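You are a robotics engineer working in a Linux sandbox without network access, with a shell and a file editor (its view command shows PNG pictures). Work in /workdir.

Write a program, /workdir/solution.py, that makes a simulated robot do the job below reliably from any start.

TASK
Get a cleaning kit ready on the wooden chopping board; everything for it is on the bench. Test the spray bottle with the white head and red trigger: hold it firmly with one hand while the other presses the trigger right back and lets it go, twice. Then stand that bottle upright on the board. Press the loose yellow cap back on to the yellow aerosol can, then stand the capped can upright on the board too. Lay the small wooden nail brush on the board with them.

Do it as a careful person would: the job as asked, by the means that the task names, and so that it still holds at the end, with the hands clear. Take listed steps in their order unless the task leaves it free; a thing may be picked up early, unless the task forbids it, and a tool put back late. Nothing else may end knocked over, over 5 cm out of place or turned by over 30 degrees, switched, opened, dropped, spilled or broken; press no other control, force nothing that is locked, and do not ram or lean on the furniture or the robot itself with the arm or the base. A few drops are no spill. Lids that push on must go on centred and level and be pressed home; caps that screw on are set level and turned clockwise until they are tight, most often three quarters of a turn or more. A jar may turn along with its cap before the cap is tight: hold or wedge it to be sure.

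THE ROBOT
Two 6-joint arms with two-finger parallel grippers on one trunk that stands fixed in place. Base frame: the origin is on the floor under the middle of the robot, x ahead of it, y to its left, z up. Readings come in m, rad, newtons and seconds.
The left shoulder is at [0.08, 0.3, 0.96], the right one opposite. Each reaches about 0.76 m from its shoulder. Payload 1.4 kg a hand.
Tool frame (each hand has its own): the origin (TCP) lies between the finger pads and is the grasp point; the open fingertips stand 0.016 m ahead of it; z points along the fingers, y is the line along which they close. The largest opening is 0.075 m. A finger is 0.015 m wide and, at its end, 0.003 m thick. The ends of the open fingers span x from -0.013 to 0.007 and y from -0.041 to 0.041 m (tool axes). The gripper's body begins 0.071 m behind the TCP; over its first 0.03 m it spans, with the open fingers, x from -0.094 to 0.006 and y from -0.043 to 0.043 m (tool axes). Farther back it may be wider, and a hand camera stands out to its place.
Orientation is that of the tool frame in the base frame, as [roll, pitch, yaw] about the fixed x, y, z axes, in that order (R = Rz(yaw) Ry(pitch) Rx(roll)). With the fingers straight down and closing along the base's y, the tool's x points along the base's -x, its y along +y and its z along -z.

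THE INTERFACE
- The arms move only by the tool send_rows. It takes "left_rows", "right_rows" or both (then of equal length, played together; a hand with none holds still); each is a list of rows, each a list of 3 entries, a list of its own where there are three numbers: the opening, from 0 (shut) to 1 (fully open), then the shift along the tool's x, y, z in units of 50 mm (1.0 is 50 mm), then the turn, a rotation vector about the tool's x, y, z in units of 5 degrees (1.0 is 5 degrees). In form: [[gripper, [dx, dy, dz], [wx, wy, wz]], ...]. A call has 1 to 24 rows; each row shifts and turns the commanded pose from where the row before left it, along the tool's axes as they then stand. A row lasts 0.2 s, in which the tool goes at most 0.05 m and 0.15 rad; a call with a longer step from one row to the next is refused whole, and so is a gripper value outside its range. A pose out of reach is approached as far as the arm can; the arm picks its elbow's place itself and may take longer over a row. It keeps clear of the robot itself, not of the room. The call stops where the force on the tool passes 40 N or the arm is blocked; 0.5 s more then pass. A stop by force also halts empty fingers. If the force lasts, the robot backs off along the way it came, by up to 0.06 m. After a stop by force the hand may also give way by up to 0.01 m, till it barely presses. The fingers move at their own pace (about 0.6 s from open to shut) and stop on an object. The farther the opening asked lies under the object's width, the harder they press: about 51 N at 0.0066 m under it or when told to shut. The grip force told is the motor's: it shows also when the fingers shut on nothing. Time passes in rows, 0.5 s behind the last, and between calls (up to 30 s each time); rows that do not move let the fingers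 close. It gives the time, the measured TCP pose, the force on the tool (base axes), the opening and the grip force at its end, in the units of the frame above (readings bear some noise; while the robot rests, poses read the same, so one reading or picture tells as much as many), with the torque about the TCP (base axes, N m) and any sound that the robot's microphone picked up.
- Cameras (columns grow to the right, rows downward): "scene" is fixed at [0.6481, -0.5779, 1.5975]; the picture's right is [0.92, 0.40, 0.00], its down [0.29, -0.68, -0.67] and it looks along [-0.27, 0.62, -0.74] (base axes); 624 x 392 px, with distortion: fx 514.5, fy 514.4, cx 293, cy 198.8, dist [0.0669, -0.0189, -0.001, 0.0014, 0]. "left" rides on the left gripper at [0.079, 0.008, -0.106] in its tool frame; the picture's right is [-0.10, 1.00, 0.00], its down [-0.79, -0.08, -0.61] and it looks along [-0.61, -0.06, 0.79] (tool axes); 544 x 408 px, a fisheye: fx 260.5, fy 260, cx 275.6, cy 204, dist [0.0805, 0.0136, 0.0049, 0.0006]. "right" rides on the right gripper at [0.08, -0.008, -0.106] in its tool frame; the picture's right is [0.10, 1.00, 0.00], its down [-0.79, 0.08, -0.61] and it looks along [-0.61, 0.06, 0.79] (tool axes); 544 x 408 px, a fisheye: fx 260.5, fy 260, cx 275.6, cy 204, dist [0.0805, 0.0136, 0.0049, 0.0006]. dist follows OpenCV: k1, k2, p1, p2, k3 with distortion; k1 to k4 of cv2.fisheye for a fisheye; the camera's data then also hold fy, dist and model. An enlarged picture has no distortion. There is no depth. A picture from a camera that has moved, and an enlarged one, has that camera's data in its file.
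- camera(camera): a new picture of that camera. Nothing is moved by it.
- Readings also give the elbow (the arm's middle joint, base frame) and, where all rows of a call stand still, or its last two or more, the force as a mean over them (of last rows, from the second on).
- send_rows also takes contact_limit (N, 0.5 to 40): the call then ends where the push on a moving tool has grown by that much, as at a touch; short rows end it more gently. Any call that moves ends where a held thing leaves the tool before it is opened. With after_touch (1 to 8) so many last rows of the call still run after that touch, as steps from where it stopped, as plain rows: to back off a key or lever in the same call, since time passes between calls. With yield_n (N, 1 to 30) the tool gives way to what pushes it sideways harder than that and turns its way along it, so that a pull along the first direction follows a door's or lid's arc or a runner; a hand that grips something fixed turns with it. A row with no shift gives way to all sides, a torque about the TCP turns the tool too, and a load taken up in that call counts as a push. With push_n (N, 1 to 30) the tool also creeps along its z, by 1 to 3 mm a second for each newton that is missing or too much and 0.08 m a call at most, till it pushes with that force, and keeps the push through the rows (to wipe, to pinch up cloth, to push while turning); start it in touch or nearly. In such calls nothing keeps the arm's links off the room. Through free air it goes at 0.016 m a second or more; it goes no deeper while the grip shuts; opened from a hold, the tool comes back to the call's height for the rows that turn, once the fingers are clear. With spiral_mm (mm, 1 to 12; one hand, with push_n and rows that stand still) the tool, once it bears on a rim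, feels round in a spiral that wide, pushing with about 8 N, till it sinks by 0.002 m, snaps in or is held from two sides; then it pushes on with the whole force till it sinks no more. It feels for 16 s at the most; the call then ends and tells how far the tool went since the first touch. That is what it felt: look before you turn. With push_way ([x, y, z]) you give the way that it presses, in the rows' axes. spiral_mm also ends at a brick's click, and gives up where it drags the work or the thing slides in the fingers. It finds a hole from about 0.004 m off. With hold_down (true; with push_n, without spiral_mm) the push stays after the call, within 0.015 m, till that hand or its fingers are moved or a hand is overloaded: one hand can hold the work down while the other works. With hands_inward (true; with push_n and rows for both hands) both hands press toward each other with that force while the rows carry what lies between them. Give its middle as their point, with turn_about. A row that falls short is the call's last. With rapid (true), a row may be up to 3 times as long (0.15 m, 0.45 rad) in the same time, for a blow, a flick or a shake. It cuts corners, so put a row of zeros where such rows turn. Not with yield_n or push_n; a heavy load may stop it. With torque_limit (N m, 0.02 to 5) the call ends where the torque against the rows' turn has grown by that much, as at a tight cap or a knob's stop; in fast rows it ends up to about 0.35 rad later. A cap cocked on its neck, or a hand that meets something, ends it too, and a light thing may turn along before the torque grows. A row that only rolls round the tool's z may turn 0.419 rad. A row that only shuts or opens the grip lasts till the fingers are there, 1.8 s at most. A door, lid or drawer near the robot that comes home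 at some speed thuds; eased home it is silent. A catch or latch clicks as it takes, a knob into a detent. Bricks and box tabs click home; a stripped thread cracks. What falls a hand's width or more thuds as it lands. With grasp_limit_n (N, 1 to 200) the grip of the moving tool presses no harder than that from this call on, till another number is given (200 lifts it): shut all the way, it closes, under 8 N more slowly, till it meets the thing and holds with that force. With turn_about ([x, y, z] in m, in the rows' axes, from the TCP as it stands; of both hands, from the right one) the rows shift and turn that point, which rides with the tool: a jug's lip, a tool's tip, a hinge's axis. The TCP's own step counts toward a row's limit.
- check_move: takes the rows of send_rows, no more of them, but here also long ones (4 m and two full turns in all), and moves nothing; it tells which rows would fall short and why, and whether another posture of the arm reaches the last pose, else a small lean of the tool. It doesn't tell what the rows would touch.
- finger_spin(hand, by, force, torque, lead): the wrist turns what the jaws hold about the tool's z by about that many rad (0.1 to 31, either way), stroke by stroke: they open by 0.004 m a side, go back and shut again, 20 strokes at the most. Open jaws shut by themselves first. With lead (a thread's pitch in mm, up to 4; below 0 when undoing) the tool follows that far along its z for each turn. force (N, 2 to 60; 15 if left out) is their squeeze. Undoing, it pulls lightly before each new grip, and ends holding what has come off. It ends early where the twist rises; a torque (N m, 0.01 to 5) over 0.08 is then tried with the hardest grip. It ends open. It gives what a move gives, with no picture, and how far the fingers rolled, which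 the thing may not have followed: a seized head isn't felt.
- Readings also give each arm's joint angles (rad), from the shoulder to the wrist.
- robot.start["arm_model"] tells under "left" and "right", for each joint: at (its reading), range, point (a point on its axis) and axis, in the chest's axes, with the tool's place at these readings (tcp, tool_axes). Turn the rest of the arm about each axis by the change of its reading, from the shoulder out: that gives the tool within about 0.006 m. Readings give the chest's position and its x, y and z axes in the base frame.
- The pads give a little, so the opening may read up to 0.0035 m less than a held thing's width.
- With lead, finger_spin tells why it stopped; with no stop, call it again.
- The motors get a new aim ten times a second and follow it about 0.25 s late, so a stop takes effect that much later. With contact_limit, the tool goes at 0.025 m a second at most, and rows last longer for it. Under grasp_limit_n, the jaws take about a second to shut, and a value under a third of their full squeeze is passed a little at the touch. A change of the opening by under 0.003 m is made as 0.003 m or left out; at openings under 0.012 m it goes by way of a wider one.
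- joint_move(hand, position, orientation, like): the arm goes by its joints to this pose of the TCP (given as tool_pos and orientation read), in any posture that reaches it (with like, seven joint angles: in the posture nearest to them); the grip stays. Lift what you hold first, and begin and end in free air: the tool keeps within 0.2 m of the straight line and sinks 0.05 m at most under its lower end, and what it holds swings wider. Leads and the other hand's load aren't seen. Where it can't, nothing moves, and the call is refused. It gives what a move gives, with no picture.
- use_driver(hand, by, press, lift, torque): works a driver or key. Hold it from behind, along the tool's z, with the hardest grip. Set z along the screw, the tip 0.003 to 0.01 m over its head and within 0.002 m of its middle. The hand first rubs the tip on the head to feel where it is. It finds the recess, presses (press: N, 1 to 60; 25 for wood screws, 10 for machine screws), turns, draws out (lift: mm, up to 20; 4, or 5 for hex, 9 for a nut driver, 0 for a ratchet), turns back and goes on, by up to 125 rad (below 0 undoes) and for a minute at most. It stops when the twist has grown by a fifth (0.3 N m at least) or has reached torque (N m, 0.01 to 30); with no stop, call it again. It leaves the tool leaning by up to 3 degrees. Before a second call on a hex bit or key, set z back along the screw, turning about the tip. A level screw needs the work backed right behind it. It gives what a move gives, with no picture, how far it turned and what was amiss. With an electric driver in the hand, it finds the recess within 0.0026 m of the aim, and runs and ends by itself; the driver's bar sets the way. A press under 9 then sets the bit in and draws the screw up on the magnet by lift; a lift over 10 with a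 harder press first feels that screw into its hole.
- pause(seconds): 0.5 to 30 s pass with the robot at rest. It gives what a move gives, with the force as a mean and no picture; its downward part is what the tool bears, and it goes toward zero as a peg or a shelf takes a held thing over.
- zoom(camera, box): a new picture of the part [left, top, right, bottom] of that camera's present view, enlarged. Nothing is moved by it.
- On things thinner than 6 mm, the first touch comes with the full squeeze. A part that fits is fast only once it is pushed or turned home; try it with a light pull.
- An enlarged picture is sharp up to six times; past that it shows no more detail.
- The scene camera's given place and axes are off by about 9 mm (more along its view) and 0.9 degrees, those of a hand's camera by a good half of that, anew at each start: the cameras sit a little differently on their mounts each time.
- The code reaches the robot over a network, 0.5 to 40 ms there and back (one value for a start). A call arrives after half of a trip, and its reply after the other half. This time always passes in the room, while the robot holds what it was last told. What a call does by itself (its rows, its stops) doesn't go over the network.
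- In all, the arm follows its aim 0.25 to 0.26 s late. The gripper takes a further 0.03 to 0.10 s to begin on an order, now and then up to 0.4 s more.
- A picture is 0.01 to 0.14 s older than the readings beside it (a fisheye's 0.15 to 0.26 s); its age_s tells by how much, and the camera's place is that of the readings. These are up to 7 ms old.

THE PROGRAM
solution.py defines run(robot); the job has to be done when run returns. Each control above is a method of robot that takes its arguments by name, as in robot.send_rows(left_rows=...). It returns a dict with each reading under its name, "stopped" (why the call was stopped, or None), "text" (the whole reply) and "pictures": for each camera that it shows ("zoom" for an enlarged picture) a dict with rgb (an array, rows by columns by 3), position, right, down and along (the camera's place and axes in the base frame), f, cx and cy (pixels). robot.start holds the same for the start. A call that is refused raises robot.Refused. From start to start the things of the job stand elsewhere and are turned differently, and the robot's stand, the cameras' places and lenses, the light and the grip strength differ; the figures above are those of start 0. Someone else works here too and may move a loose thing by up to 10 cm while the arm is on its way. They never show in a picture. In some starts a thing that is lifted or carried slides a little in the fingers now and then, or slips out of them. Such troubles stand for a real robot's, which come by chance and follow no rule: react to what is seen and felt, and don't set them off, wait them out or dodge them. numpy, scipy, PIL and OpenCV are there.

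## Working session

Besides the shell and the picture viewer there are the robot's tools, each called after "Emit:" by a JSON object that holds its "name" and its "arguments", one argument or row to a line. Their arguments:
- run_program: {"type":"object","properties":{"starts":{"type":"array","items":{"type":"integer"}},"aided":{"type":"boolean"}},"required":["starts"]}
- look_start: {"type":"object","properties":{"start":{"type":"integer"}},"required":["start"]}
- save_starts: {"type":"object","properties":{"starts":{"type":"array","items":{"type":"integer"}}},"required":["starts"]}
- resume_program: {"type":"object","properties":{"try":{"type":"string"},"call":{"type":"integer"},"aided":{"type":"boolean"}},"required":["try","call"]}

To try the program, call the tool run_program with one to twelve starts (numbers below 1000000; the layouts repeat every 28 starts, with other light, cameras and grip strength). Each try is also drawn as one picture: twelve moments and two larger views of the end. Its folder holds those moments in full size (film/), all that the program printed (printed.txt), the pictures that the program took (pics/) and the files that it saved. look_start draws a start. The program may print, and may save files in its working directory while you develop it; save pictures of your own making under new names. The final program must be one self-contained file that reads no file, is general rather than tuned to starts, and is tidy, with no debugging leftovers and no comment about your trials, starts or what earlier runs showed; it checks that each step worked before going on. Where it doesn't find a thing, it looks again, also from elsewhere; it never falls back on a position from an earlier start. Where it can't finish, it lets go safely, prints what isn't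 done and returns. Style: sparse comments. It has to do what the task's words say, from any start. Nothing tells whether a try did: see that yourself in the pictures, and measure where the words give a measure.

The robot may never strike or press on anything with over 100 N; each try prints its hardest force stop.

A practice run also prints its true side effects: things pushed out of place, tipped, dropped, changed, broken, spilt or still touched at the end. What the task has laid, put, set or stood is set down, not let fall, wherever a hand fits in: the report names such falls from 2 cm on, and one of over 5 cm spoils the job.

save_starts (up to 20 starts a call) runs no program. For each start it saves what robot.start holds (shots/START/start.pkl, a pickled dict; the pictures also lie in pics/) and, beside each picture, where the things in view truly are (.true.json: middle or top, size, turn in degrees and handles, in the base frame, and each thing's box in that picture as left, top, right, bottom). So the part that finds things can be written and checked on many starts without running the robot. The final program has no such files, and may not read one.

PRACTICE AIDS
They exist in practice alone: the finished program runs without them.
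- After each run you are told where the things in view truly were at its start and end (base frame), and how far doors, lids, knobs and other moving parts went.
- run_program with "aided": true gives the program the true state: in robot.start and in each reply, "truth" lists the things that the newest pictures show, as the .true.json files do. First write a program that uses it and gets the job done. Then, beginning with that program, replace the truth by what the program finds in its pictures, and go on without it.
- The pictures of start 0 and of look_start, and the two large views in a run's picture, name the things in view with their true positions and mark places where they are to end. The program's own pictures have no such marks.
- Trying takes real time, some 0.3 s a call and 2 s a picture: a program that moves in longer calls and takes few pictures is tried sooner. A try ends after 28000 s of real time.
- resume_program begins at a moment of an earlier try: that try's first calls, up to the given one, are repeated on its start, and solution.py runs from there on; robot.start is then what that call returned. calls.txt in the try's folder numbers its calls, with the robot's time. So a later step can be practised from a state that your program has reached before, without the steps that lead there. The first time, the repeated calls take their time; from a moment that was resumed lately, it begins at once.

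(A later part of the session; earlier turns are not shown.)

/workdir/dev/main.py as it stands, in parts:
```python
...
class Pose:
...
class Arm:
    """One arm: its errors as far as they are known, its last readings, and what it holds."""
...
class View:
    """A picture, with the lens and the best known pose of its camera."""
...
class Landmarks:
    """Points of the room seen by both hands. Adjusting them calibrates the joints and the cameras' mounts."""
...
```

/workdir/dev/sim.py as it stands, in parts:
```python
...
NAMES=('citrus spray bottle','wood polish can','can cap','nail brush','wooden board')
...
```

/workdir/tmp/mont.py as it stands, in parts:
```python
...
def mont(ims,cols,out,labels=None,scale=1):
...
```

```bash
cd /workdir && cat src/b_things.py src/c_motion.py src/d_room.py
```

```text
# ---------------------------------------------------------------- things

def outside(a, b):
    return np.hypot(np.maximum(a, 0), np.maximum(b, 0)) + np.minimum(np.maximum(a, b), 0)


class Part:
    """A solid given by its level sections: height, least x, greatest x and half width, in mm."""

    def __init__(self, colour, roundness, *sections):
        self.colour, self.roundness = colour, roundness
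        self.z, low, high, wide = np.array(sections, float).T / 1000
        self.sections = (low + high) / 2, (high - low) / 2, wide
        angles = (np.arange(96) + .5) * np.pi / 48
        ring = np.array([(1 - roundness) * np.sign(v) + roundness * v for v in (np.cos(angles), np.sin(angles))])
        lengths = np.hypot(*(ring - np.roll(ring, 1, axis=1)) * [[self.sections[1].max()], [wide.max()]])
        spaced = np.linspace(0, lengths.sum(), int(np.clip(lengths.sum() / .004, 24, 80)), endpoint=False)
        u, v = (np.interp(spaced, np.cumsum(lengths), side, period=lengths.sum()) for side in ring)
        z = np.unique(np.hstack([np.linspace(a, b, int((b - a) / .007) + 2) for a, b in zip(self.z, self.z[1:])]))
        x, long, wide = self.section(z[:, None])
        self.rings = np.stack(np.broadcast_arrays(x + long * u, wide * v, z[:, None]), axis=-1)

    def section(self, z):
        return [np.interp(z, self.z, values) for values in self.sections]

    def distance(self, points):
        x, y, z = np.moveaxis(points, -1, 0)
        middle, long, wide = self.section(z)
        corner = self.roundness * np.minimum(long, wide)
        return outside(outside(np.abs(x - middle) - long + corner, np.abs(y) - wide + corner) - corner,
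                       np.maximum(self.z[0] - z, z - self.z[-1]))


class Thing:
    """Its origin is the middle of its foot."""

    def __init__(self, name, parts, weight=0.0, middle=0.0, width=0.0, squeeze=200):
        self.name, self.weight, self.middle, self.width, self.squeeze = name, weight, middle * Z, width, squeeze
        self.opening, self.pose = min(width + .02, FULL_OPENING), None
        self.build(parts)

    def build(self, parts):
        self.parts = parts
        self.shell = np.vstack([part.rings[[*range(0, len(part.rings) - 2, 4), -1], ::4].reshape(-1, 3)
                                for part in parts])

    def wear(self, cap, height):
        self.build(self.parts[:4] + [turned("yellow", (204, 28.5), (244, 28))])

    def distance(self, points, pose=None):
        local = (pose or self.pose).local(points)
        distance = np.linalg.norm(local - np.clip(local, self.shell.min(axis=0), self.shell.max(axis=0)), axis=-1)
        near = distance < .05
        distance[near] = np.min([part.distance(local[near]) for part in self.parts], axis=0)
        return distance


def turned(colour, *profile):
    return Part(colour, 1, *[(z, -radius, radius, radius) for z, radius in profile])


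def make_things():
    bottle = [Part("tan", .8, (0, -43, 43, 25), (4, -45, 45, 27), (88, -45, 45, 27), (108, -40.5, 41.5, 25),
                   (118, -32.5, 38.5, 23), (128, -23.5, 34.5, 21), (138, -14.5, 33.5, 19), (148, -7.5, 34.5, 17),
                   (158, -2.5, 38.5, 16.5), (173, 5.5, 42.5, 16), (180, 9.5, 36.5, 13.5)),
              Part("white", 1, (183, 7.5, 39.5, 16), (202, 7.5, 39.5, 16)),
              Part("white", .4, (215, -19.5, 57, 14), (241, -19.5, 52, 12)),
              Part("red", .3, (218, -31.5, -20.5, 8), (235, -31.5, -20.5, 8)),
              Part("red", .3, (173, -27.5, -21.5, 6), (197, -19.5, -11.5, 6), (216, -16.5, -5.5, 6))]
    can = [turned("white", (0, 28), (28, 28)), turned("grey", (28, 28), (62, 28)),
           turned("yellow", (62, 28), (195, 28)), turned("grey", (195, 28), (199, 28), (200, 24.5), (218, 13)),
           turned("white", (221, 8.5), (233, 8.5))]
    return (Thing("spray bottle", bottle, 2.3, .07, .052), Thing("can", can, 3.3, .1, .055),
            Thing("cap", [turned("yellow", (0, 28.5), (40, 28))], .1, .02, .055, squeeze=15),
            Thing("nail brush", [Part("brown", .4, (0, -47.5, 47.5, 18), (34, -47.5, 47.5, 18))], .4, .02, .035),
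            Thing("board", [Part("wood", .1, (0, -130, 130, 90), (22, -130, 130, 90))]))


# ---------------------------------------------------------------- moving

SURVEY = [(.30, .30, .98, 0, 78, 0), (.30, .44, 1.03, 40, 45, 0), (.34, .50, 1.10, 10, 15, 0),
          (.36, .42, 1.17, 20, 42, 0), (.33, .30, 1.16, 0, 54, 45), (.52, .32, 1.22, 35, 22, 0),
          (.45, .27, 1.19, 22, 45, -35), (.40, .18, 1.18, 20, 50, 0), (.36, .12, 1.19, 0, 25, 0),
          (.29, .13, 1.07, -5, 48, 0), (.29, .27, 1.13, 18, 54, 0)]


class Body:
    """Moves the arms in true coordinates and takes their pictures."""

    def __init__(self, robot):
        self.robot = robot
        self.arms = self.left, self.right = [Arm(name, robot.start) for name in ("left", "right")]
        self.landmarks = None
        self.heard = ""

    def send(self, aims, rest=0, **options):
        """Plays commanded poses, {arm: poses}; tells why it was stopped, if it was."""
        count = max(map(len, aims.values())) + rest
        aims = {arm: (poses + (poses[-1:] or [arm.command]) * count)[:count] for arm, poses in aims.items()}
        for first in range(0, count, 24):
            ways = {arm: [arm.command] + poses[first:first + 24] for arm, poses in aims.items()}
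            rows = {f"{arm.name}_rows": [[arm.opening, (a.local(b.p) / .05).tolist(),
                                          (np.degrees(turn_vector(a.R.T @ b.R)) / 5).tolist()]
                                         for a, b in zip(way, way[1:])] for arm, way in ways.items()}
            reply = self.robot.send_rows(**rows, **options)
            self.heard += reply["text"]
            for arm in self.arms:
                arm.read(reply)
            for arm, way in ways.items():
                arm.command = arm.aim_for(arm.q + arm.lean(arm.q)) if reply["stopped"] else way[-1]
                arm.stopped |= bool(reply["stopped"])
            for arm in self.arms:
                arm.check_hold()
            if reply["stopped"]:
                return reply["stopped"]
        return None

    def line(self, arm, start, goal):
        distance, angle = start.gap(goal)
        count = int(max(distance / .01, angle / .05)) + 2
        return np.array([arm.posture(start.toward(goal, part)) for part in np.linspace(0, 1, count)])

    def aims_along(self, arm, path, speed):
        """Commanded poses that take an arm through these postures, allowing for load and friction."""
        poses = [arm.forward(q) for q in path]
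        steps = np.array([a.gap(b) for a, b in zip(poses, poses[1:])]) / [.2 * speed, min(.09, .9 * speed)]
        time = np.r_[0, np.cumsum(steps.max(axis=1) + 1e-6)]
        part = np.linspace(0, 1, int(time[-1]) + 3)
        eased = time[-1] * (part - .45 * np.sin(2 * np.pi * part) / (2 * np.pi))
        qs = np.array([np.interp(eased, time, joint) for joint in path.T]).T
        aims, lead = [], np.clip(arm.lead, -FRICTION, FRICTION)
        for before, q in zip(qs, qs[1:]):
            lead = np.clip(lead + 4 * (q - before), -FRICTION, FRICTION)
            aims += steps_to(aims[-1] if aims else arm.command, arm.aim_for(q + lead + arm.lean(q)))
        return aims

    def follow(self, paths, speed=.15, rest=0):
        return self.send({arm: self.aims_along(arm, path, speed) for arm, path in paths.items()}, rest)

    def straight(self, arm, *goals, speed=.06, rest=0):
        path = np.vstack([self.line(arm, a, b) for a, b in zip((arm.pose, *goals), goals)])
        return self.follow({arm: path}, speed, rest)

    def relax(self, arm):
        """In free air a joint's aim can't lie farther off than friction allows; a stop may have shifted it."""
        if arm.stopped:
            arm.command = arm.aim_for(arm.q + arm.lean(arm.q) + np.clip(arm.lead, -FRICTION, FRICTION))
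            arm.stopped = False

    def settle(self, arm, goal, within=.0015, tries=4):
        wanted = arm.posture(goal)
        for _ in range(tries):
            distance, angle = arm.pose.gap(goal)
            if distance < within and angle < 10 * within:
                break
            error = wanted - arm.q
            take_up = np.sign(error) * np.maximum(.6 * FRICTION - np.sign(error) * arm.lead, 0) * (np.abs(error) > .002)
            self.send({arm: steps_to(arm.command, arm.aim_for(arm.aimed + error + take_up))})

    def bear(self, arm, load, q=None, rows=3, rest=0):
        """Changes the upward force at the tool without moving it; below zero it presses down."""
        q = arm.q if q is None else q
        start, arm.load = arm.aimed, load
        return self.send({arm: [arm.aim_for(aim) for aim in np.linspace(start, q + arm.lean(q), rows + 1)[1:]]}, rest)

    def weigh(self, arm):
        give = arm.give(arm.q) / FRICTION
        arm.load = np.clip(arm.load + give @ (arm.lead / FRICTION) / (give @ give), .5 * arm.load, 2 * arm.load)

    def grip(self, arm, width, force=200):
        arm.opening = float(np.clip(width / FULL_OPENING, 0, 1))
        self.send({arm: []}, rest=4, grasp_limit_n=force)

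    def look(self, arm):
        view = View(self.robot.camera(camera=arm.name)["pictures"][arm.name], arm)
        if self.landmarks:
            self.landmarks.locate(view)
            arm.play = view.play
        else:
            arm.note_mount(view.given)
        view.readings = [(a, a.reading, a.width) for a in self.arms]
        return view

    def enlarge(self, view, points, border=12):
        pixels = view.project(points)
        low, high = np.clip([pixels.min(axis=0) - border, pixels.max(axis=0) + border], 0, view.size)
        if (high - low).min() < border:
            return view
        reply = self.robot.zoom(camera=view.arm.name, box=[int(v) for v in (*low, *high)])
        close = View(reply["pictures"]["zoom"], view.arm)
        close.pose, close.readings = view.pose, view.readings
        return close

    def survey(self):
        views = []
        for x, y, z, inward, dip, roll in SURVEY:
            self.follow({arm: self.line(arm, arm.pose, Pose([x, arm.side * y, z],
                                                            pointing(-arm.side * inward, dip, -arm.side * roll)))
                         for arm in self.arms}, rest=1)
            views += [self.look(arm) for arm in self.arms]
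        self.landmarks = Landmarks(views, self.arms)
        return views


def steps_to(start, goal):
    distance, angle = start.gap(goal)
    count = int(max(distance / .048, angle / .145)) + 1
    return [start.toward(goal, (i + 1) / count) for i in range(count)]


# ---------------------------------------------------------------- finding ways

def between(a, b, step=.025):
    return np.linspace(a, b, int(np.abs((b - a) * [1, 1, 1, .6, .5, .3]).max() / step) + 2)


class Room:
    """What the arms have to keep clear of."""

    MARGIN = .018

    def __init__(self, arms, things):
        self.arms, self.things, self.bench = arms, things, None
        self.random = np.random.default_rng(0)

    def clearances(self, arm, path, width=None, ignore=()):
        """The gap to each obstacle (rows) at each posture (columns)."""
        centres, radii = arm.balls(np.atleast_2d(path), width)
        gaps = [centres[..., 2] - self.bench]
        gaps += [thing.distance(centres) for thing in self.things if thing.pose and thing not in (arm.held, *ignore)]
        for other in self.arms:
            if other not in (arm, *ignore):
                others, sizes = other.balls(other.q)
                apart = cdist(centres.reshape(-1, 3), others[sizes > 0]) - sizes[sizes > 0]
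                gaps.append(apart.min(axis=1).reshape(centres.shape[:2]) - .02)
        own = np.hypot(*(centres[:, 11:, :2] - arm.base.p[:2]).T).T - radii[11:] - .08
        return np.vstack([(np.array(gaps) - radii).min(axis=2), own.min(axis=1)])

    def route(self, arm, goal, start=None, ignore=()):
        """A free way between two poses of the tool, as postures; a load is kept upright and low."""
        start = start or arm.pose
        ends = np.array([arm.posture(start), arm.posture(goal)])
        if arm.slack(ends[1]) < 0:
            return None
        at_ends = self.clearances(arm, ends, ignore=ignore)

        def free(path):
            away = cdist([start.p, goal.p], chain(arm.base, path)[0][-1])
            wanted = np.minimum(self.MARGIN, (at_ends[:, :, None] - .002 + .15 * away).min(axis=1))
            return (self.clearances(arm, path, ignore=ignore) > wanted).all(axis=0)

        def search(nodes, stride):
            places = chain(arm.base, nodes)[0][-1]
            height = np.maximum(places[:, 2] - places[[0, -1], 2].min(), 0) * (6 if arm.held else 0)
            length = cdist(places, places) + .06 * cdist(nodes, nodes) + .005
            cost, checked = length * (1 + length / stride) * (1 + height + height[:, None]), set()
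            while len(checked) < 200:
                after = dijkstra(cost, indices=len(nodes) - 1, return_predecessors=True)[1]
                if after[0] < 0:
                    break
                way = [0]
                while after[way[-1]] >= 0:
                    way.append(after[way[-1]])
                for a, b in set(zip(way, way[1:])) - checked:
                    checked.add((a, b))
                    if not free(between(nodes[a], nodes[b])).all():
                        cost[a, b] = cost[b, a] = 0
                if cost[way[:-1], way[1:]].all():
                    return nodes[way]
            return None

        for count in (0, 150, 400, 900):
            nodes = np.array([ends[0], *(arm.posture(self.waypoint(arm, start, goal)) for _ in range(count)), ends[1]])
            usable = (arm.slack(nodes) > .02) & free(nodes)
            usable[[0, -1]] = True
            way = search(nodes[usable], .05)
            if way is not None:
                way = search(way, np.inf)
                return np.vstack([between(a, b) for a, b in zip(way, way[1:])])
        return None

    def waypoint(self, arm, start, goal):
        normal = self.random.normal
        part, height, spread = np.clip(self.random.uniform(-.15, 1.15, 3), 0, 1)
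        pose = start.toward(goal, part)
        pose.p[2] = start.toward(goal, height).p[2]
        tipped = np.zeros(3) if arm.held else pose.R[:, 1] * normal(0, .3)
        return pose.moved(spread * normal([-.03, 0, .05], [.09, .07, .1]), spread * (tipped + Z * normal(0, .3)))
```

```bash
cd /workdir && cat src/f_job.py
```

```text
# ---------------------------------------------------------------- the job

STAND_OFF = .075
HOVER = .03
CAP_SEAT = .204
BOTTLE_HOLD = Pose([-.016, 0, .108], pointing(0, 11))


def pinch(height):
    """One finger before the trigger, the other behind the collar."""
    return Pose([.0065, 0, height], pointing(-100, -20)).back(.008)


def facing(arm, hold, spot, skew=0.0):
    """The upright pose on a spot at which a hand with this hold points away from its shoulder."""
    return upright(spot, bearing(spot - arm.base.p) + skew + 90 - bearing(hold.R[:, 1]))


def risk(gap):
    return np.exp(-np.asarray(gap) / .01)


class Job:
    def __init__(self, robot):
        self.body = Body(robot)
        self.left, self.right = self.body.arms
        self.bottle, self.can, self.cap, self.brush, self.board = things = make_things()
        self.room = Room(self.body.arms, list(things))
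        self.eyes = Eyes(self.body, self.room)
        self.sprays = 0

    def steps(self):
        return [("find the things", self.eyes.survey),
                ("test the spray bottle", self.test_bottle),
                ("stand the bottle on the board", lambda: self.put_on_board(self.bottle, self.can, self.brush)),
                ("press the cap on to the can", self.cap_can),
                ("stand the can on the board", lambda: self.put_on_board(self.can, self.brush)),
                ("lay the nail brush on the board", lambda: self.put_on_board(self.brush)),
                ("check the kit with the hands clear", self.check_kit)]

    # ------------------------------------------------------------ moving about

    def go(self, arm, goal, ignore=()):
        path = self.room.route(arm, goal, ignore=ignore)
        if path is None:
            raise Unfinished(f"the {arm.name} arm finds no free way")
        self.body.follow({arm: path}, .1 if arm.held else .16, rest=1)
        self.body.relax(arm)
        if arm.pose.gap(goal)[0] > .03:
            raise Unfinished(f"the {arm.name} arm didn't get where it was sent")

    def watch(self, arm, point):
        """Draws an idle hand back to where its camera overlooks a point."""
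        place = np.array([.32, arm.side * .28, self.room.bench + .2])
        self.go(arm, Pose(place, pointing(np.clip(bearing(point - place), -55, 55), 52)))

    def other(self, arm):
        return self.left if arm is self.right else self.right

    # ------------------------------------------------------------ taking and putting

    def holds(self, thing, arm):
        """Poses of the tool on a thing, each with a penalty."""
        place, outward = thing.pose.p, bearing(thing.pose.p - arm.base.p)
        if thing is self.bottle:
            return [(thing.pose @ upright([0, 0, 0], skew) @ BOTTLE_HOLD, abs(skew) / 50) for skew in (0, -9, 9, -16, 16)]
        if thing is self.brush:
            return [(Pose(place + .027 * Z, pointing(thing.pose.yaw + end + skew, dip)), abs(skew) / 60 + abs(dip - 62) / 200)
                    for end in (0, 180) for skew in (0, -10, 10, -20, 20) for dip in (85, 72, 62, 54, 47)]
        height, dips = (.027, (56, 50, 64, 45)) if thing is self.cap else (.135, (22, 32, 12))
        return [(Pose(place + height * Z, pointing(outward + skew, dip)).back(-.003), abs(skew) / 300 + rank / 20)
                for skew in range(-60, 61, 15) for rank, dip in enumerate(dips)]

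    def best_holds(self, thing):
        """Holds that are free to come at, and with which the thing can be brought where it goes."""
        destination = self.can.pose.p + .26 * Z if thing is self.cap else self.board.pose.p + .05 * Z
        choices = []
        for arm in self.body.arms if thing in (self.can, self.brush) else [self.right]:
            for tool, penalty in self.holds(thing, arm):
                path = np.array([arm.posture(tool.back(d)) for d in np.linspace(0, STAND_OFF, 5)])
                slack = min(arm.slack(path).min(), arm.slack(arm.posture(tool.moved(.05 * Z))))
                gap = self.room.clearances(arm, path, FULL_OPENING, (thing, self.other(arm)))[1:].min()
                if slack > .03 and gap > .002:
                    hold = thing.pose.inverse() @ tool
                    penalty += .5 * (arm.slack(arm.posture(facing(arm, hold, destination) @ hold)) < .1)
                    penalty += (arm is self.left) != (thing is self.brush)
                    choices.append((penalty + risk(gap) + risk(slack / 10), arm, tool))
        if not choices:
            raise Unfinished(f"no hand can get at the {thing.name}")
        return [choice[1:] for choice in sorted(choices, key=lambda choice: choice[0])]

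    def take(self, thing):
        body = self.body
        for arm in body.arms:
            if arm.held is thing:
                return arm
        for _ in range(6):
            arm, tool = self.best_holds(thing)[0]
            hold = thing.pose.inverse() @ tool
            self.watch(self.other(arm), thing.pose.p)
            self.go(arm, tool.back(STAND_OFF))
            self.eyes.observe(thing)
            if (thing.pose @ hold).gap(tool)[0] > .012:
                continue
            tool = thing.pose @ hold
            body.straight(arm, tool.back(.045), tool)
            body.settle(arm, tool)
            self.eyes.observe(thing)
            if (thing.pose @ hold).gap(tool)[0] < .007:
                body.grip(arm, 0, thing.squeeze)
                print('width', thing.name, arm.width)
                if abs(arm.width - thing.width) < .007:
                    arm.held, arm.grasp = thing, arm.pose.inverse() @ thing.pose
                    body.bear(arm, thing.weight)
                    body.straight(arm, tool.moved(HOVER * Z), rest=1)
                    body.weigh(arm)
                    print('load', arm.load)
                    self.eyes.observe(thing)
                    return arm
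                body.grip(arm, FULL_OPENING)
            body.straight(arm, tool.back(STAND_OFF))
            self.eyes.observe(thing)
        raise Unfinished(f"the {thing.name} couldn't be gripped")

    def set_down(self, arm, place):
        thing, body = arm.held, self.body
        self.go(arm, place.moved(HOVER * Z) @ arm.grasp.inverse())
        self.eyes.observe(thing)
        body.straight(arm, place.moved(.012 * Z) @ arm.grasp.inverse(), place @ arm.grasp.inverse(), speed=.03)
        body.bear(arm, -1)
        self.let_go(arm)
        self.eyes.observe(thing)

    def let_go(self, arm):
        self.body.bear(arm, 0)
        thing, arm.held = arm.held, None
        self.body.grip(arm, thing.opening)
        self.body.straight(arm, arm.pose.back(STAND_OFF).moved(.005 * Z))

    def placing_costs(self, thing, arm, hold, options, ignore):
        """For places on the board (x, y and the hand's skew): the thing's poses, their costs, and the room taken."""
        poses = [facing(arm, hold, self.board.pose([x, y, .022]), skew) for x, y, skew in options]
        down, away, above = (np.array([arm.posture(step(pose @ hold)) for pose in poses]) for step in
                             (lambda tool: tool, lambda tool: tool.back(STAND_OFF), lambda tool: tool.moved(HOVER * Z)))
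        slack = arm.slack(np.array([down, away, above])).min(axis=0)
        cost = risk(np.maximum(slack - .05, -.1) / 4) + risk([2 * self.rim_gap(thing, pose) - .016 for pose in poses])
        centres, radii = arm.balls(np.stack([down, away, above], axis=1), thing.opening)
        centres = np.concatenate([centres.reshape(len(poses), -1, 3), [pose(thing.shell) for pose in poses]], axis=1)
        radii = np.pad(np.tile(radii, 3), (0, len(thing.shell)))
        for standing in self.room.things:
            if standing not in (*ignore, self.board):
                cost += risk((standing.distance(centres) - radii).min(axis=1))
        return poses, cost + (options[:, 2] / 200) ** 2, centres, radii

    def rim_gap(self, thing, pose):
        """How far inside the board's edge the foot of a thing stays."""
        foot = self.board.pose.local(pose(thing.parts[0].rings[0]))
        return (self.board.shell.max(axis=0) - np.abs(foot))[:, :2].min()

    def board_place(self, arm, later):
        """A place for the held thing that leaves room for later ones and the hands that bring them."""
        jobs = [(arm.held, arm, arm.grasp.inverse())]
        for thing in later:
            hand, tool = self.best_holds(thing)[0]
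            jobs.append((thing, hand, thing.pose.inverse() @ tool))
        best = np.zeros((len(jobs), 3))
        for spread, count in ((1, 100), (.4, 50), (.15, 40)):
            options = best[:, None] + spread * self.room.random.uniform(-1, 1, (len(jobs), count, 3)) * [.095, .055, 45]
            options[:, 0] = best
            total, laid = 0, []
            for axis, (thing, hand, hold) in enumerate(jobs):
                poses, cost, centres, radii = self.placing_costs(thing, hand, hold, options[axis], [arm.held, *later])
                total = np.expand_dims(total, axis) + cost
                for earlier_axis, (earlier, places) in enumerate(laid):
                    gaps = [(earlier.distance(centres, place) - radii).min(axis=1) for place in places]
                    total = total + np.expand_dims(risk(gaps), [i for i in range(axis) if i != earlier_axis])
                laid.append((thing, poses))
            choice = np.unravel_index(total.argmin(), total.shape)
            best = options[range(len(jobs)), choice]
        print('board cost', total.min())
        return laid[0][1][choice[0]]

    def on_board(self, thing):
        return (self.rim_gap(thing, thing.pose) > .004 and thing.pose.tilt < 10
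                and abs(self.board.pose.local(thing.pose.p)[2] - .022) < .01)

    def put_on_board(self, thing, *later):
        arm = self.take(thing)
        self.watch(self.other(arm), self.board.pose.p)
        self.eyes.observe(self.board)
        self.set_down(arm, self.board_place(arm, later))
        if not self.on_board(thing):
            raise Unfinished(f"the {thing.name} doesn't rest on the board")

    # ------------------------------------------------------------ the spray bottle

    def testing_place(self):
        """Where both hands reach the bottle with ease, close above the board."""
        choices = []
        for x, y, yaw in product(np.arange(.44, .66, .03), np.arange(-.1, .17, .03), range(30, 71, 10)):
            place = upright([x, y, self.room.bench + .022 + HOVER], yaw)
            tools = [(self.right, BOTTLE_HOLD), (self.left, pinch(.19)), (self.left, pinch(.19).back(STAND_OFF))]
            slack = min(arm.slack(arm.posture(place @ tool)) for arm, tool in tools)
            choices.append((min(slack, .25) + min(self.rim_gap(self.bottle, place), .03), place))
        return max(choices, key=lambda choice: choice[0])[1]

    def make_way(self):
        """Stands the can aside, out of the bottle's way and where it can be capped."""
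        arm, can = self.right, self.can
        hold = self.bottle.pose @ BOTTLE_HOLD
        stops = [arm.posture(tool) for tool in (hold.back(.1), hold, self.testing_place() @ BOTTLE_HOLD)]
        swept = np.vstack([between(a, b, .1) for a, b in zip(stops, stops[1:])]
                          + [arm.posture(min(self.holds(self.cap, arm), key=lambda hold: hold[1])[0])])
        centres, radii = arm.balls(swept, FULL_OPENING)

        def cost(place):
            gaps = [(can.distance(centres, place) - radii).min()]
            gaps += [thing.distance(place(can.shell)).min() - .01 for thing in self.room.things if thing is not can]
            reach = np.hypot(*(place.p - arm.base.p)[:2])
            return risk(gaps).sum() + max(reach - .44, 0) + np.linalg.norm(place.p - can.pose.p)

        if arm.held is not can and cost(can.pose) < .15:
            return
        spots, roughness = self.eyes.bare_spots()
        spot = spots[np.argmin([cost(upright(spot)) for spot in spots] + roughness)]
        arm = self.take(can)
        self.set_down(arm, facing(arm, arm.grasp.inverse(), spot))

    def test_bottle(self):
        body, bottle, presser = self.body, self.bottle, self.left
        if self.right.held is not bottle:
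            self.make_way()
        holder = self.take(bottle)
        self.go(holder, self.testing_place() @ holder.grasp.inverse())
        self.eyes.observe(bottle)
        height = .191
        for _ in range(5):
            self.go(presser, (bottle.pose @ pinch(height)).back(STAND_OFF))
            self.eyes.observe(bottle)
            tool = bottle.pose @ pinch(height)
            body.straight(presser, tool.back(.03))
            body.settle(presser, tool.back(.03))
            body.straight(presser, tool, speed=.03)
            body.settle(presser, tool, tries=2)
            while self.sprays < 2 and self.spray(presser):
                self.sprays += 1
            body.straight(presser, tool.back(STAND_OFF), speed=.04)
            if self.sprays == 2:
                return
        raise Unfinished("the trigger wouldn't go right back")

    def spray(self, presser):
        self.body.heard = ""
        self.body.grip(presser, 0)
        width = presser.width
        self.eyes.observe(self.bottle)
        print('spray', width, "click" in self.body.heard, self.body.robot.truth['citrus spray trigger']['now'])
        self.body.grip(presser, FULL_OPENING)
        return .04 < width < .062 and "click" in self.body.heard

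    # ------------------------------------------------------------ the cap

    def cap_can(self):
        body, can, cap = self.body, self.can, self.cap
        arm = self.take(cap)

        def over_can(height):
            return facing(arm, arm.grasp.inverse(), can.pose.p + height * Z) @ arm.grasp.inverse()

        self.go(arm, over_can(.255))
        self.eyes.observe(cap, can)
        body.straight(arm, over_can(.225), speed=.03)
        body.settle(arm, over_can(.225), .001)
        self.eyes.observe(cap, can)
        body.heard = ""
        body.straight(arm, over_can(CAP_SEAT), speed=.02)
        body.bear(arm, -4)
        self.let_go(arm)
        self.eyes.observe(cap, can)
        if "snap" not in body.heard:
            self.press_home(arm)
            self.eyes.observe(cap, can)
        if "snap" not in body.heard:
            raise Unfinished("the cap didn't snap on")
        self.room.things.remove(cap)
        can.wear(cap, CAP_SEAT)

    def press_home(self, arm):
        body, top = self.body, self.cap.pose(.04 * Z)
        for dip in range(70, 20, -3):
            tool = Pose(top, pointing(bearing(top - arm.base.p), dip)) @ Pose(-FINGERTIP)
            if arm.slack(arm.posture(tool.moved(.02 * Z))) > .15:
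                break
        body.grip(arm, 0)
        self.go(arm, tool.moved(.02 * Z))
        body.straight(arm, tool.moved(.004 * Z), speed=.03)
        body.settle(arm, tool.moved(.004 * Z))
        body.straight(arm, tool.moved(-.004 * Z), speed=.02)
        body.bear(arm, -2)
        touch, q = arm.pose, arm.q
        for force in range(5, 39, 3):
            stopped = body.bear(arm, -force, q, rows=2)
            print('press', dip, force, ((arm.pose.p - touch.p) * 1e3).round(1))
            if stopped or "snap" in body.heard or arm.pose.gap(touch)[0] > .006:
                break
        body.bear(arm, 0, q, rows=6)
        body.straight(arm, tool.moved(.02 * Z), tool.moved(.02 * Z).back(.04))
        body.grip(arm, FULL_OPENING)

    def check_kit(self):
        for arm in self.body.arms:
            self.watch(arm, self.board.pose.p)
        self.eyes.observe(self.board)
        for thing in (self.bottle, self.can, self.brush):
            if not self.on_board(thing):
                raise Unfinished(f"the {thing.name} is off the board")
```

```bash
cd /workdir && cat dev/build.sh dev/ed.py dev/harness.py dev/stub.py dev/fake.py dev/sim.py dev/sol_stub.py dev/calls.py
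```

```text
cd /workdir; cat src/*.py > dev/main.py
def sub(f,*pairs):
    f='/workdir/'+f; s=open(f).read()
    for a,b in pairs:
        if isinstance(a,tuple):
            i=s.index(a[0]); j=s.index(a[1],i) if a[1] else len(s); s=s[:i]+b+s[j:]
        else:
            assert a in s,(f,a); s=s.replace(a,b)
    open(f,'w').write(s)
import sys,pickle,time,io,traceback,contextlib,numpy as np
np.set_printoptions(precision=4,suppress=True,linewidth=200)
class Rec:
    def __init__(s,robot,n=0): s.r=robot; s.n=n; s.start=robot.start; s.Refused=robot.Refused; s.truth={}; s.log=[]; s.note(robot.start); s.t=0
    def note(s,r):
        for t in r.get('truth',[]): s.truth[t['name']]=t
    def __getattr__(s,n):
        if n.startswith('__'): raise AttributeError(n)
        def f(**k):
            s.n+=1; r=getattr(s.r,n)(**k); s.note(r); s.t=r.get('t',s.t)
            s.log.append((s.n,n,k,{a:b for a,b in r.items() if a!='pictures'}))
            if n not in('camera','zoom'):
                extra=[l for l in r['text'].split('\n') if not l.startswith(('t:','left_','right_','chest')) and 'allow a turn' not in l]
                if extra: print('   !!',s.n,extra)
            return r
        return f
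def save(obj,name):
    b=getattr(obj,'body',obj) if not isinstance(obj,dict) else obj['body']
    r=b.robot; b.robot=None
    try: pickle.dump(obj,open(name,'wb'))
    finally: b.robot=r
def wrap(fn):
    def run(robot):
        r=Rec(robot); t=time.time()
        with open('out.txt','w',buffering=1) as f, contextlib.redirect_stdout(f):
            try: fn(r)
            except Exception: traceback.print_exc(file=f); print('EXC',file=sys.__stdout__)
            print('real',round(time.time()-t))
        pickle.dump(r.log,open('log.pkl','wb'))
        print(open('out.txt').read()[-150:])
    return run
import main,copy,pickle
from main import *
from sim import NAMES,tpose
def pack(v):
    v=copy.copy(v); v.png=cv2.imencode('.png',v.rgb)[1]; v.rgb=None
    for k in ('marks','pixels','sights'): v.__dict__.pop(k,None)
    return v
class TrueEyes:
    def __init__(s,body,room): s.body,s.room=body,room; s.all=list(room.things); s.rec=[]
    def sync(s):
        T=s.body.robot.truth
        for t,n in zip(s.all,NAMES):
            if n not in T: continue
            p=tpose(T[n]).moved([.001,0,.001]); a=[a for a in s.body.arms if a.held is t]
            if t.pose and s.last.get(n)==T[n]['centre']: continue
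            s.last[n]=T[n]['centre']
            if t.pose and (np.linalg.norm(t.pose.p-p.p)>.006 or T[n]['tilt']>3): print('   ** off',s.body.robot.n,t.name,bool(a),((p.p-t.pose.p)*1e3).round(),T[n]['tilt'])
            if not a: t.pose=p
    def survey(s):
        s.last={}; V=s.body.survey(); s.sync(); s.room.bench=s.all[0].pose.p[2]; s.b0=s.all[0].pose
        s.rec.append(dict(tag='survey',views=[pack(v) for v in V],T=dict(s.body.robot.truth)))
    def observe(s,*things):
        V=[s.body.look(a) for a in s.body.arms]; Zs=[]; before=[t.pose for t in s.all]
        P=np.vstack([t.pose(t.shell) for t in things]); P=P[P[:,2]>P[:,2].max()-.15] if len(things)>1 else P
        for v in V:
            px=v.project(P)
            if ((px>0)&(px<v.size)).all(1).mean()>.5 and np.ptp(px,axis=0).max()<280: Zs.append(s.body.enlarge(v,P))
        s.rec.append(dict(tag=[t.name for t in things],n=s.body.robot.n,views=[pack(v) for v in V],zooms=[pack(v) for v in Zs],T=dict(s.body.robot.truth),before=before,held=[a.held and a.held.name for a in s.body.arms],capped=len(s.room.things)<5)); s.sync()
    def bare_spots(s):
        P=s.b0(np.array([[x,y,0] for x in np.arange(-.11,0,.015) for y in np.arange(-.23,-.1,.015)])); return P,np.zeros(len(P))
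# kinematic dry run of the job on the saved layouts
from sim import *
import main,stub,io,contextlib,traceback
class Fake:
    def __init__(s,k):
        s.start=pickle.load(open(f'/workdir/shots/{k}/start.pkl','rb')); s.truth=truth(k); s.n=0; s.rows=0; s.truth['citrus spray trigger']={'now':0}
class FB(Body):
    def send(s,aims,rest=0,**o):
        for a,ps in aims.items():
            s.robot.rows+=len(ps)+rest+2.5
            if ps: a.command=ps[-1]
            q=a.aimed
            if a.load>=0:
                for i in range(15): q=a.aimed-a.lean(q)
                a.reading=a.aim_for(q)
            near=a.held or min(s.J.room.things[:-1],key=lambda t:t.distance(a.pose.p[None])[0])
            a.width=.075 if a.opening else near.width
            if a.held:
                a.check_hold(); s.top[a.held.name]=max([s.top.get(a.held.name,0)]+[round((a.forward(posture(a.given_base,p)-a.lean(a.q))@a.grasp).p[2]-s.J.room.bench,2) for p in ps if len(ps)>6])
        s.heard+='click'+('snap' if a.load<-10 else '')
class FE(stub.TrueEyes):
    def survey(s):
        s.last={}; s.sync(); s.room.bench=s.all[0].pose.p[2]; s.b0=s.all[0].pose
    def observe(s,*t): pass
_r=Room.route
def rr(s,arm,goal,**k):
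    p=_r(s,arm,goal,**k)
    if p is None: print('   ',arm.pose.p,goal.p,arm.slack(arm.posture(goal)),(s.clearances(arm,[arm.q,arm.posture(goal)]).T*1e3).round().tolist(),file=sys.__stdout__)
    return p
Room.route=rr
main.Eyes=FE; main.Body=FB
for k in map(int,sys.argv[1:]) if sys.argv[1:] else range(28):
    r=Fake(k); J=Job(r); J.body.J=J; J.body.top={}; t=time.time(); o=io.StringIO(); res='ok'
    try:
        with contextlib.redirect_stdout(o):
            for name,step in J.steps(): step()
    except Unfinished as e: res=f'{name}: {e} '+str([(f.name,f.lineno) for f in traceback.extract_tb(e.__traceback__)[1:-1]])
    print(k,res,[l[11:15] for l in o.getvalue().split('\n') if l.startswith('board')],[l[6:8] for l in o.getvalue().split('\n') if l.startswith('press')][:1],[int(1e3*J.rim_gap(t,t.pose)) for t in(J.bottle,J.can,J.brush)],[float(v) for v in J.body.top.values()],round(r.rows*.2),'s',round(time.time()-t,1))
# offline planning helpers with true layouts
import sys,json,glob,pickle,time; sys.path[:0]=['/workdir/dev','/workdir/tmp']
from main import *
np.set_printoptions(precision=3,suppress=True,linewidth=200)
NAMES=('citrus spray bottle','wood polish can','can cap','nail brush','wooden board')
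def tpose(t): return upright([*t['centre'][:2],t['foot_top_z'][0]],t['yaw'])
def truth(s):
    T={}
    for f in glob.glob(f'/workdir/shots/{s}/pics/*.true.json'):
        d=json.load(open(f))
        for t in (d if isinstance(d,list) else d.get('things',d)): T[t['name']]=t
    return T
def world(s):
    st=pickle.load(open(f'/workdir/shots/{s}/start.pkl','rb')); T=truth(s)
    arms=[Arm(n,st) for n in('left','right')]; things=make_things()
    for t,n in zip(things,NAMES): t.pose=tpose(T[n])
    return Room(arms,things,things[0].pose.p[2])
import sys; sys.path.insert(0,'/workdir/dev')
import main,harness,stub
main.Eyes=stub.TrueEyes
@harness.wrap
def run(robot):
    J=main.Job(robot)
    try:
        for name,step in J.steps(): print('==',name,robot.n,robot.t); step()
        print('DONE')
    finally: harness.save(J,'data.pkl')
import sys,pickle,numpy as np
log=pickle.load(open(sys.argv[1]+'/log.pkl','rb')); a,b=int(sys.argv[2]),int(sys.argv[3]); h=sys.argv[4]; name=sys.argv[5:]; last={}
for n,k,args,r in log:
    if a<=n<=b:
        if k=='send_rows' and h+'_rows' in args: print(n,r['t'],len(args[h+'_rows']),np.round(r[h+'_tool_pos'],4).tolist(),'w',r[h+'_gripper_width'],r[h+'_grip_force'],np.round(r[h+'_contact_force'],1).tolist(),(r['stopped'] or '')[:30],*[l for l in r['text'].split('\n') if 'heard' in l])
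        for t in r.get('truth',[]):
            if any(t['name'].endswith(x) for x in name) and last.get(t['name'])!=t['centre']: last[t['name']]=t['centre']; print('   ',n,t['name'][-6:],t['centre'],t.get('yaw'),t.get('tilt'),t.get('foot_top_z'))
```

```bash
cd /workdir; ls tmp | head -80; cat tmp/mont.py; cat dev/viz.py; ls -la runs/012_start28
```

```text
base.py
kp.py
lay.py
m0.png
m1.png
m2.png
mont.py
noise.py
o2.py
ov.py
p1.py
p2.py
par.json
import sys,cv2,numpy as np
def mont(ims,cols,out,labels=None,scale=1):
    h=max(i.shape[0] for i in ims); w=max(i.shape[1] for i in ims)
    rows=(len(ims)+cols-1)//cols
    M=np.zeros((rows*h,cols*w,3),np.uint8)
    for k,i in enumerate(ims):
        i=i.copy()
        if labels: cv2.putText(i,str(labels[k]),(5,20),0,0.6,(0,255,0),2)
        M[k//cols*h:k//cols*h+i.shape[0],k%cols*w:k%cols*w+i.shape[1]]=i
    if scale!=1: M=cv2.resize(M,None,fx=scale,fy=scale,interpolation=cv2.INTER_AREA if scale<1 else cv2.INTER_CUBIC)
    cv2.imwrite(out,M)
if __name__=='__main__':
    out=sys.argv[1]; cols=int(sys.argv[2]); sc=float(sys.argv[3]); fs=sys.argv[4:]
    mont([cv2.imread(f) for f in fs],cols,out,['/'.join(f.split('/')[-3::2]) for f in fs],sc)
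import sys,pickle; sys.path[:0]=['/workdir/dev','/workdir/tmp']
from main import *
from mont import mont
np.set_printoptions(precision=4,suppress=True,linewidth=200)
def rect(v,o,ax,ay,xr,yr,s=5,grid=10):
    xs=np.arange(xr[0],xr[1],1/s);ys=np.arange(yr[1],yr[0],-1/s)
    P=o+(xs[None,:,None]*ax+ys[:,None,None]*ay)/1e3; uv=np.float32(v.project(P))
    im=cv2.remap(v.rgb[:,:,::-1],uv[...,0],uv[...,1],cv2.INTER_CUBIC); g=im.copy()
    if not grid: return im
    for x in range(-400,400,grid):
        if xr[0]<=x<xr[1]: u=int((x-xr[0])*s); cv2.line(g,(u,0),(u,9999),(0,255,0),1)
        if yr[0]<x<=yr[1]: u=int((yr[1]-x)*s); cv2.line(g,(0,u),(9999,u),(0,255,0),1)
    im=cv2.addWeighted(im,.7,g,.3,0)
    for x in range(-400,400,grid):
        if xr[0]<=x<xr[1]: cv2.putText(im,str(x),(int((x-xr[0])*s)+1,10),0,.35,(255,255,0))
        if yr[0]<x<=yr[1]: cv2.putText(im,str(x),(0,int((yr[1]-x)*s)-1),0,.35,(255,255,0))
    return im
def hcat(ims,out):
    h=max(i.shape[0] for i in ims); cv2.imwrite(out,np.hstack([np.pad(i,((0,h-i.shape[0]),(0,4),(0,0))) for i in ims]))
def foot(t): return np.array([*t['centre'][:2],t['foot_top_z'][0]])
total 43780
drwxr-xr-x  4 agent agent     4096 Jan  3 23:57 .
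drwxr-xr-x 27 agent agent     4096 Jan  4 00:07 ..
-rw-r--r--  1 agent agent     4270 Jan  1  1970 calls.txt
-rw-r--r--  1 agent agent 42248793 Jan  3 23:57 data.pkl
drwxr-xr-x  2 agent agent     4096 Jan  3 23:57 film
-rw-r--r--  1 agent agent  1823693 Jan  1  1970 film.png
-rw-r--r--  1 agent agent   705086 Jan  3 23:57 log.pkl
-rw-r--r--  1 agent agent     2641 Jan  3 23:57 out.txt
drwxr-xr-x  2 agent agent    12288 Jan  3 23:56 pics
-rw-r--r--  1 agent agent      155 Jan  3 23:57 printed.txt
-rw-r--r--  1 agent agent      295 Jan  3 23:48 solution.py
```

View /workdir/start0/pics/000_scene.png

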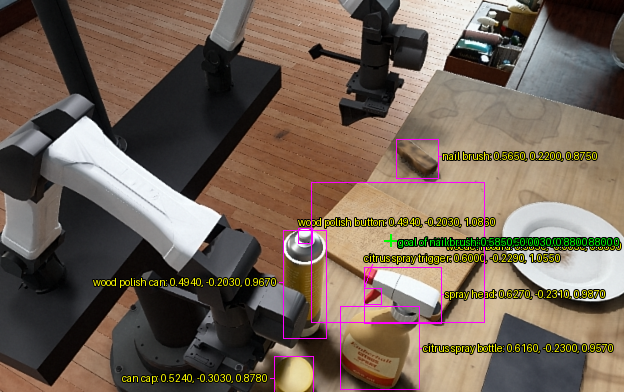

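```bash
cd /workdir && cp dev/main.py tmp/main012.py && cat > dev/data.py <<'E'
# converts recorded runs to plain data
import sys,pickle,glob,os; sys.path[:0]=['/workdir/dev','/workdir/tmp']
import main,stub
from main import *
def P(p): return None if p is None else (p.p,p.R)
for d in sorted(glob.glob('/workdir/runs/012_*')):
    J=pickle.load(open(d+'/data.pkl','rb')); out=[]
    def V(v): return dict(png=v.png,arm=v.arm.name,pose=P(v.pose),given=P(v.given),f=v.f,centre=v.centre,fisheye=v.fisheye,dist=v.dist,size=v.size,play=v.play,readings=[(P(r),w) for a,r,w in v.readings])
    for r in J.eyes.rec:
        r=dict(r); r['views']=[V(v) for v in r['views']]; r['zooms']=[V(v) for v in r.get('zooms',[])]; r['before']=[P(p) for p in r.get('before',[])]; out.append(r)
    arms=[{k:(P(v) if isinstance(v,Pose) else v) for k,v in a.__dict__.items() if k not in('held','grasp')} for a in J.body.arms]
    L=J.body.landmarks
    os.makedirs('/workdir/data',exist_ok=True)
    pickle.dump(dict(rec=out,arms=arms,land=L.__dict__),open('/workdir/data/'+d.split('start')[1]+'.pkl','wb'))
    print(d,len(out),[r['tag'] for r in out][-1],len(L.cloud))
E
python dev/data.py; cat > dev/pd.py <<'E'
import sys,pickle,glob,time; sys.path[:0]=['/workdir/dev','/workdir/tmp']
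import main
from main import *
from mont import mont
from sim import NAMES,tpose
RUNS=sorted(int(f.split('/')[-1][:-4]) for f in glob.glob('/workdir/data/*.pkl'))
def load(k):
    D=pickle.load(open(f'/workdir/data/{k}.pkl','rb')); arms=[]
    for d in D['arms']:
        a=Arm.__new__(Arm); a.__dict__={k:(Pose(*v) if isinstance(v,tuple) else v) for k,v in d.items()}; a.held=a.grasp=None; a.play=np.zeros(6); arms.append(a)
    def V(d):
        v=View.__new__(View); v.__dict__=dict(d); v.rgb=cv2.imdecode(d['png'],1); v.arm=arms[d['arm']=='right']; v.pose=Pose(*d['pose']); v.given=Pose(*d['given']); v.readings=[(a,Pose(*r),w) for a,(r,w) in zip(arms,d['readings'])]; return v
    for r in D['rec']:
        r['views']=[V(v) for v in r['views']]; r['zooms']=[V(v) for v in r['zooms']]; r['before']=[p and Pose(*p) for p in r['before']]
    L=Landmarks.__new__(Landmarks); L.__dict__=D['land']
    return D['rec'],arms,L
E
cat > tmp/a.py <<'E'
from pd import *
rec,arms,L=load(28)
mont([v.rgb[::-1,::-1,::-1] for v in rec[0]['views']],6,'tmp/m0.png',list(range(22)),.55)
for i,r in enumerate(rec[1:]): print(i+1,r['tag'],r['held'],[(z.arm.name,z.size.tolist()) for z in r['zooms']])
print(rec[5]['T'])
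E
PYTHONPATH=dev python tmp/a.py
```

```text
/workdir/runs/012_start28 32 ['nail brush'] 510
/workdir/runs/012_start29 8 ['spray bottle'] 469
/workdir/runs/012_start30 8 ['spray bottle'] 489
/workdir/runs/012_start31 29 ['can'] 560
/workdir/runs/012_start33 30 ['nail brush'] 454
/workdir/runs/012_start34 36 ['board'] 467
/workdir/runs/012_start35 8 ['spray bottle'] 514
/workdir/runs/012_start36 36 ['board'] 488
/workdir/runs/012_start37 36 ['board'] 479
/workdir/runs/012_start38 36 ['board'] 444
/workdir/runs/012_start40 33 ['board'] 516
/workdir/runs/012_start42 36 ['board'] 450Traceback (most recent call last):
  File "/workdir/tmp/a.py", line 1, in <module>
    from pd import *
  File "/workdir/dev/pd.py", line 2, in <module>
    import main
  File "/workdir/dev/main.py", line 4, in <module>
    import cv2
ModuleNotFoundError: No module named 'cv2'
```

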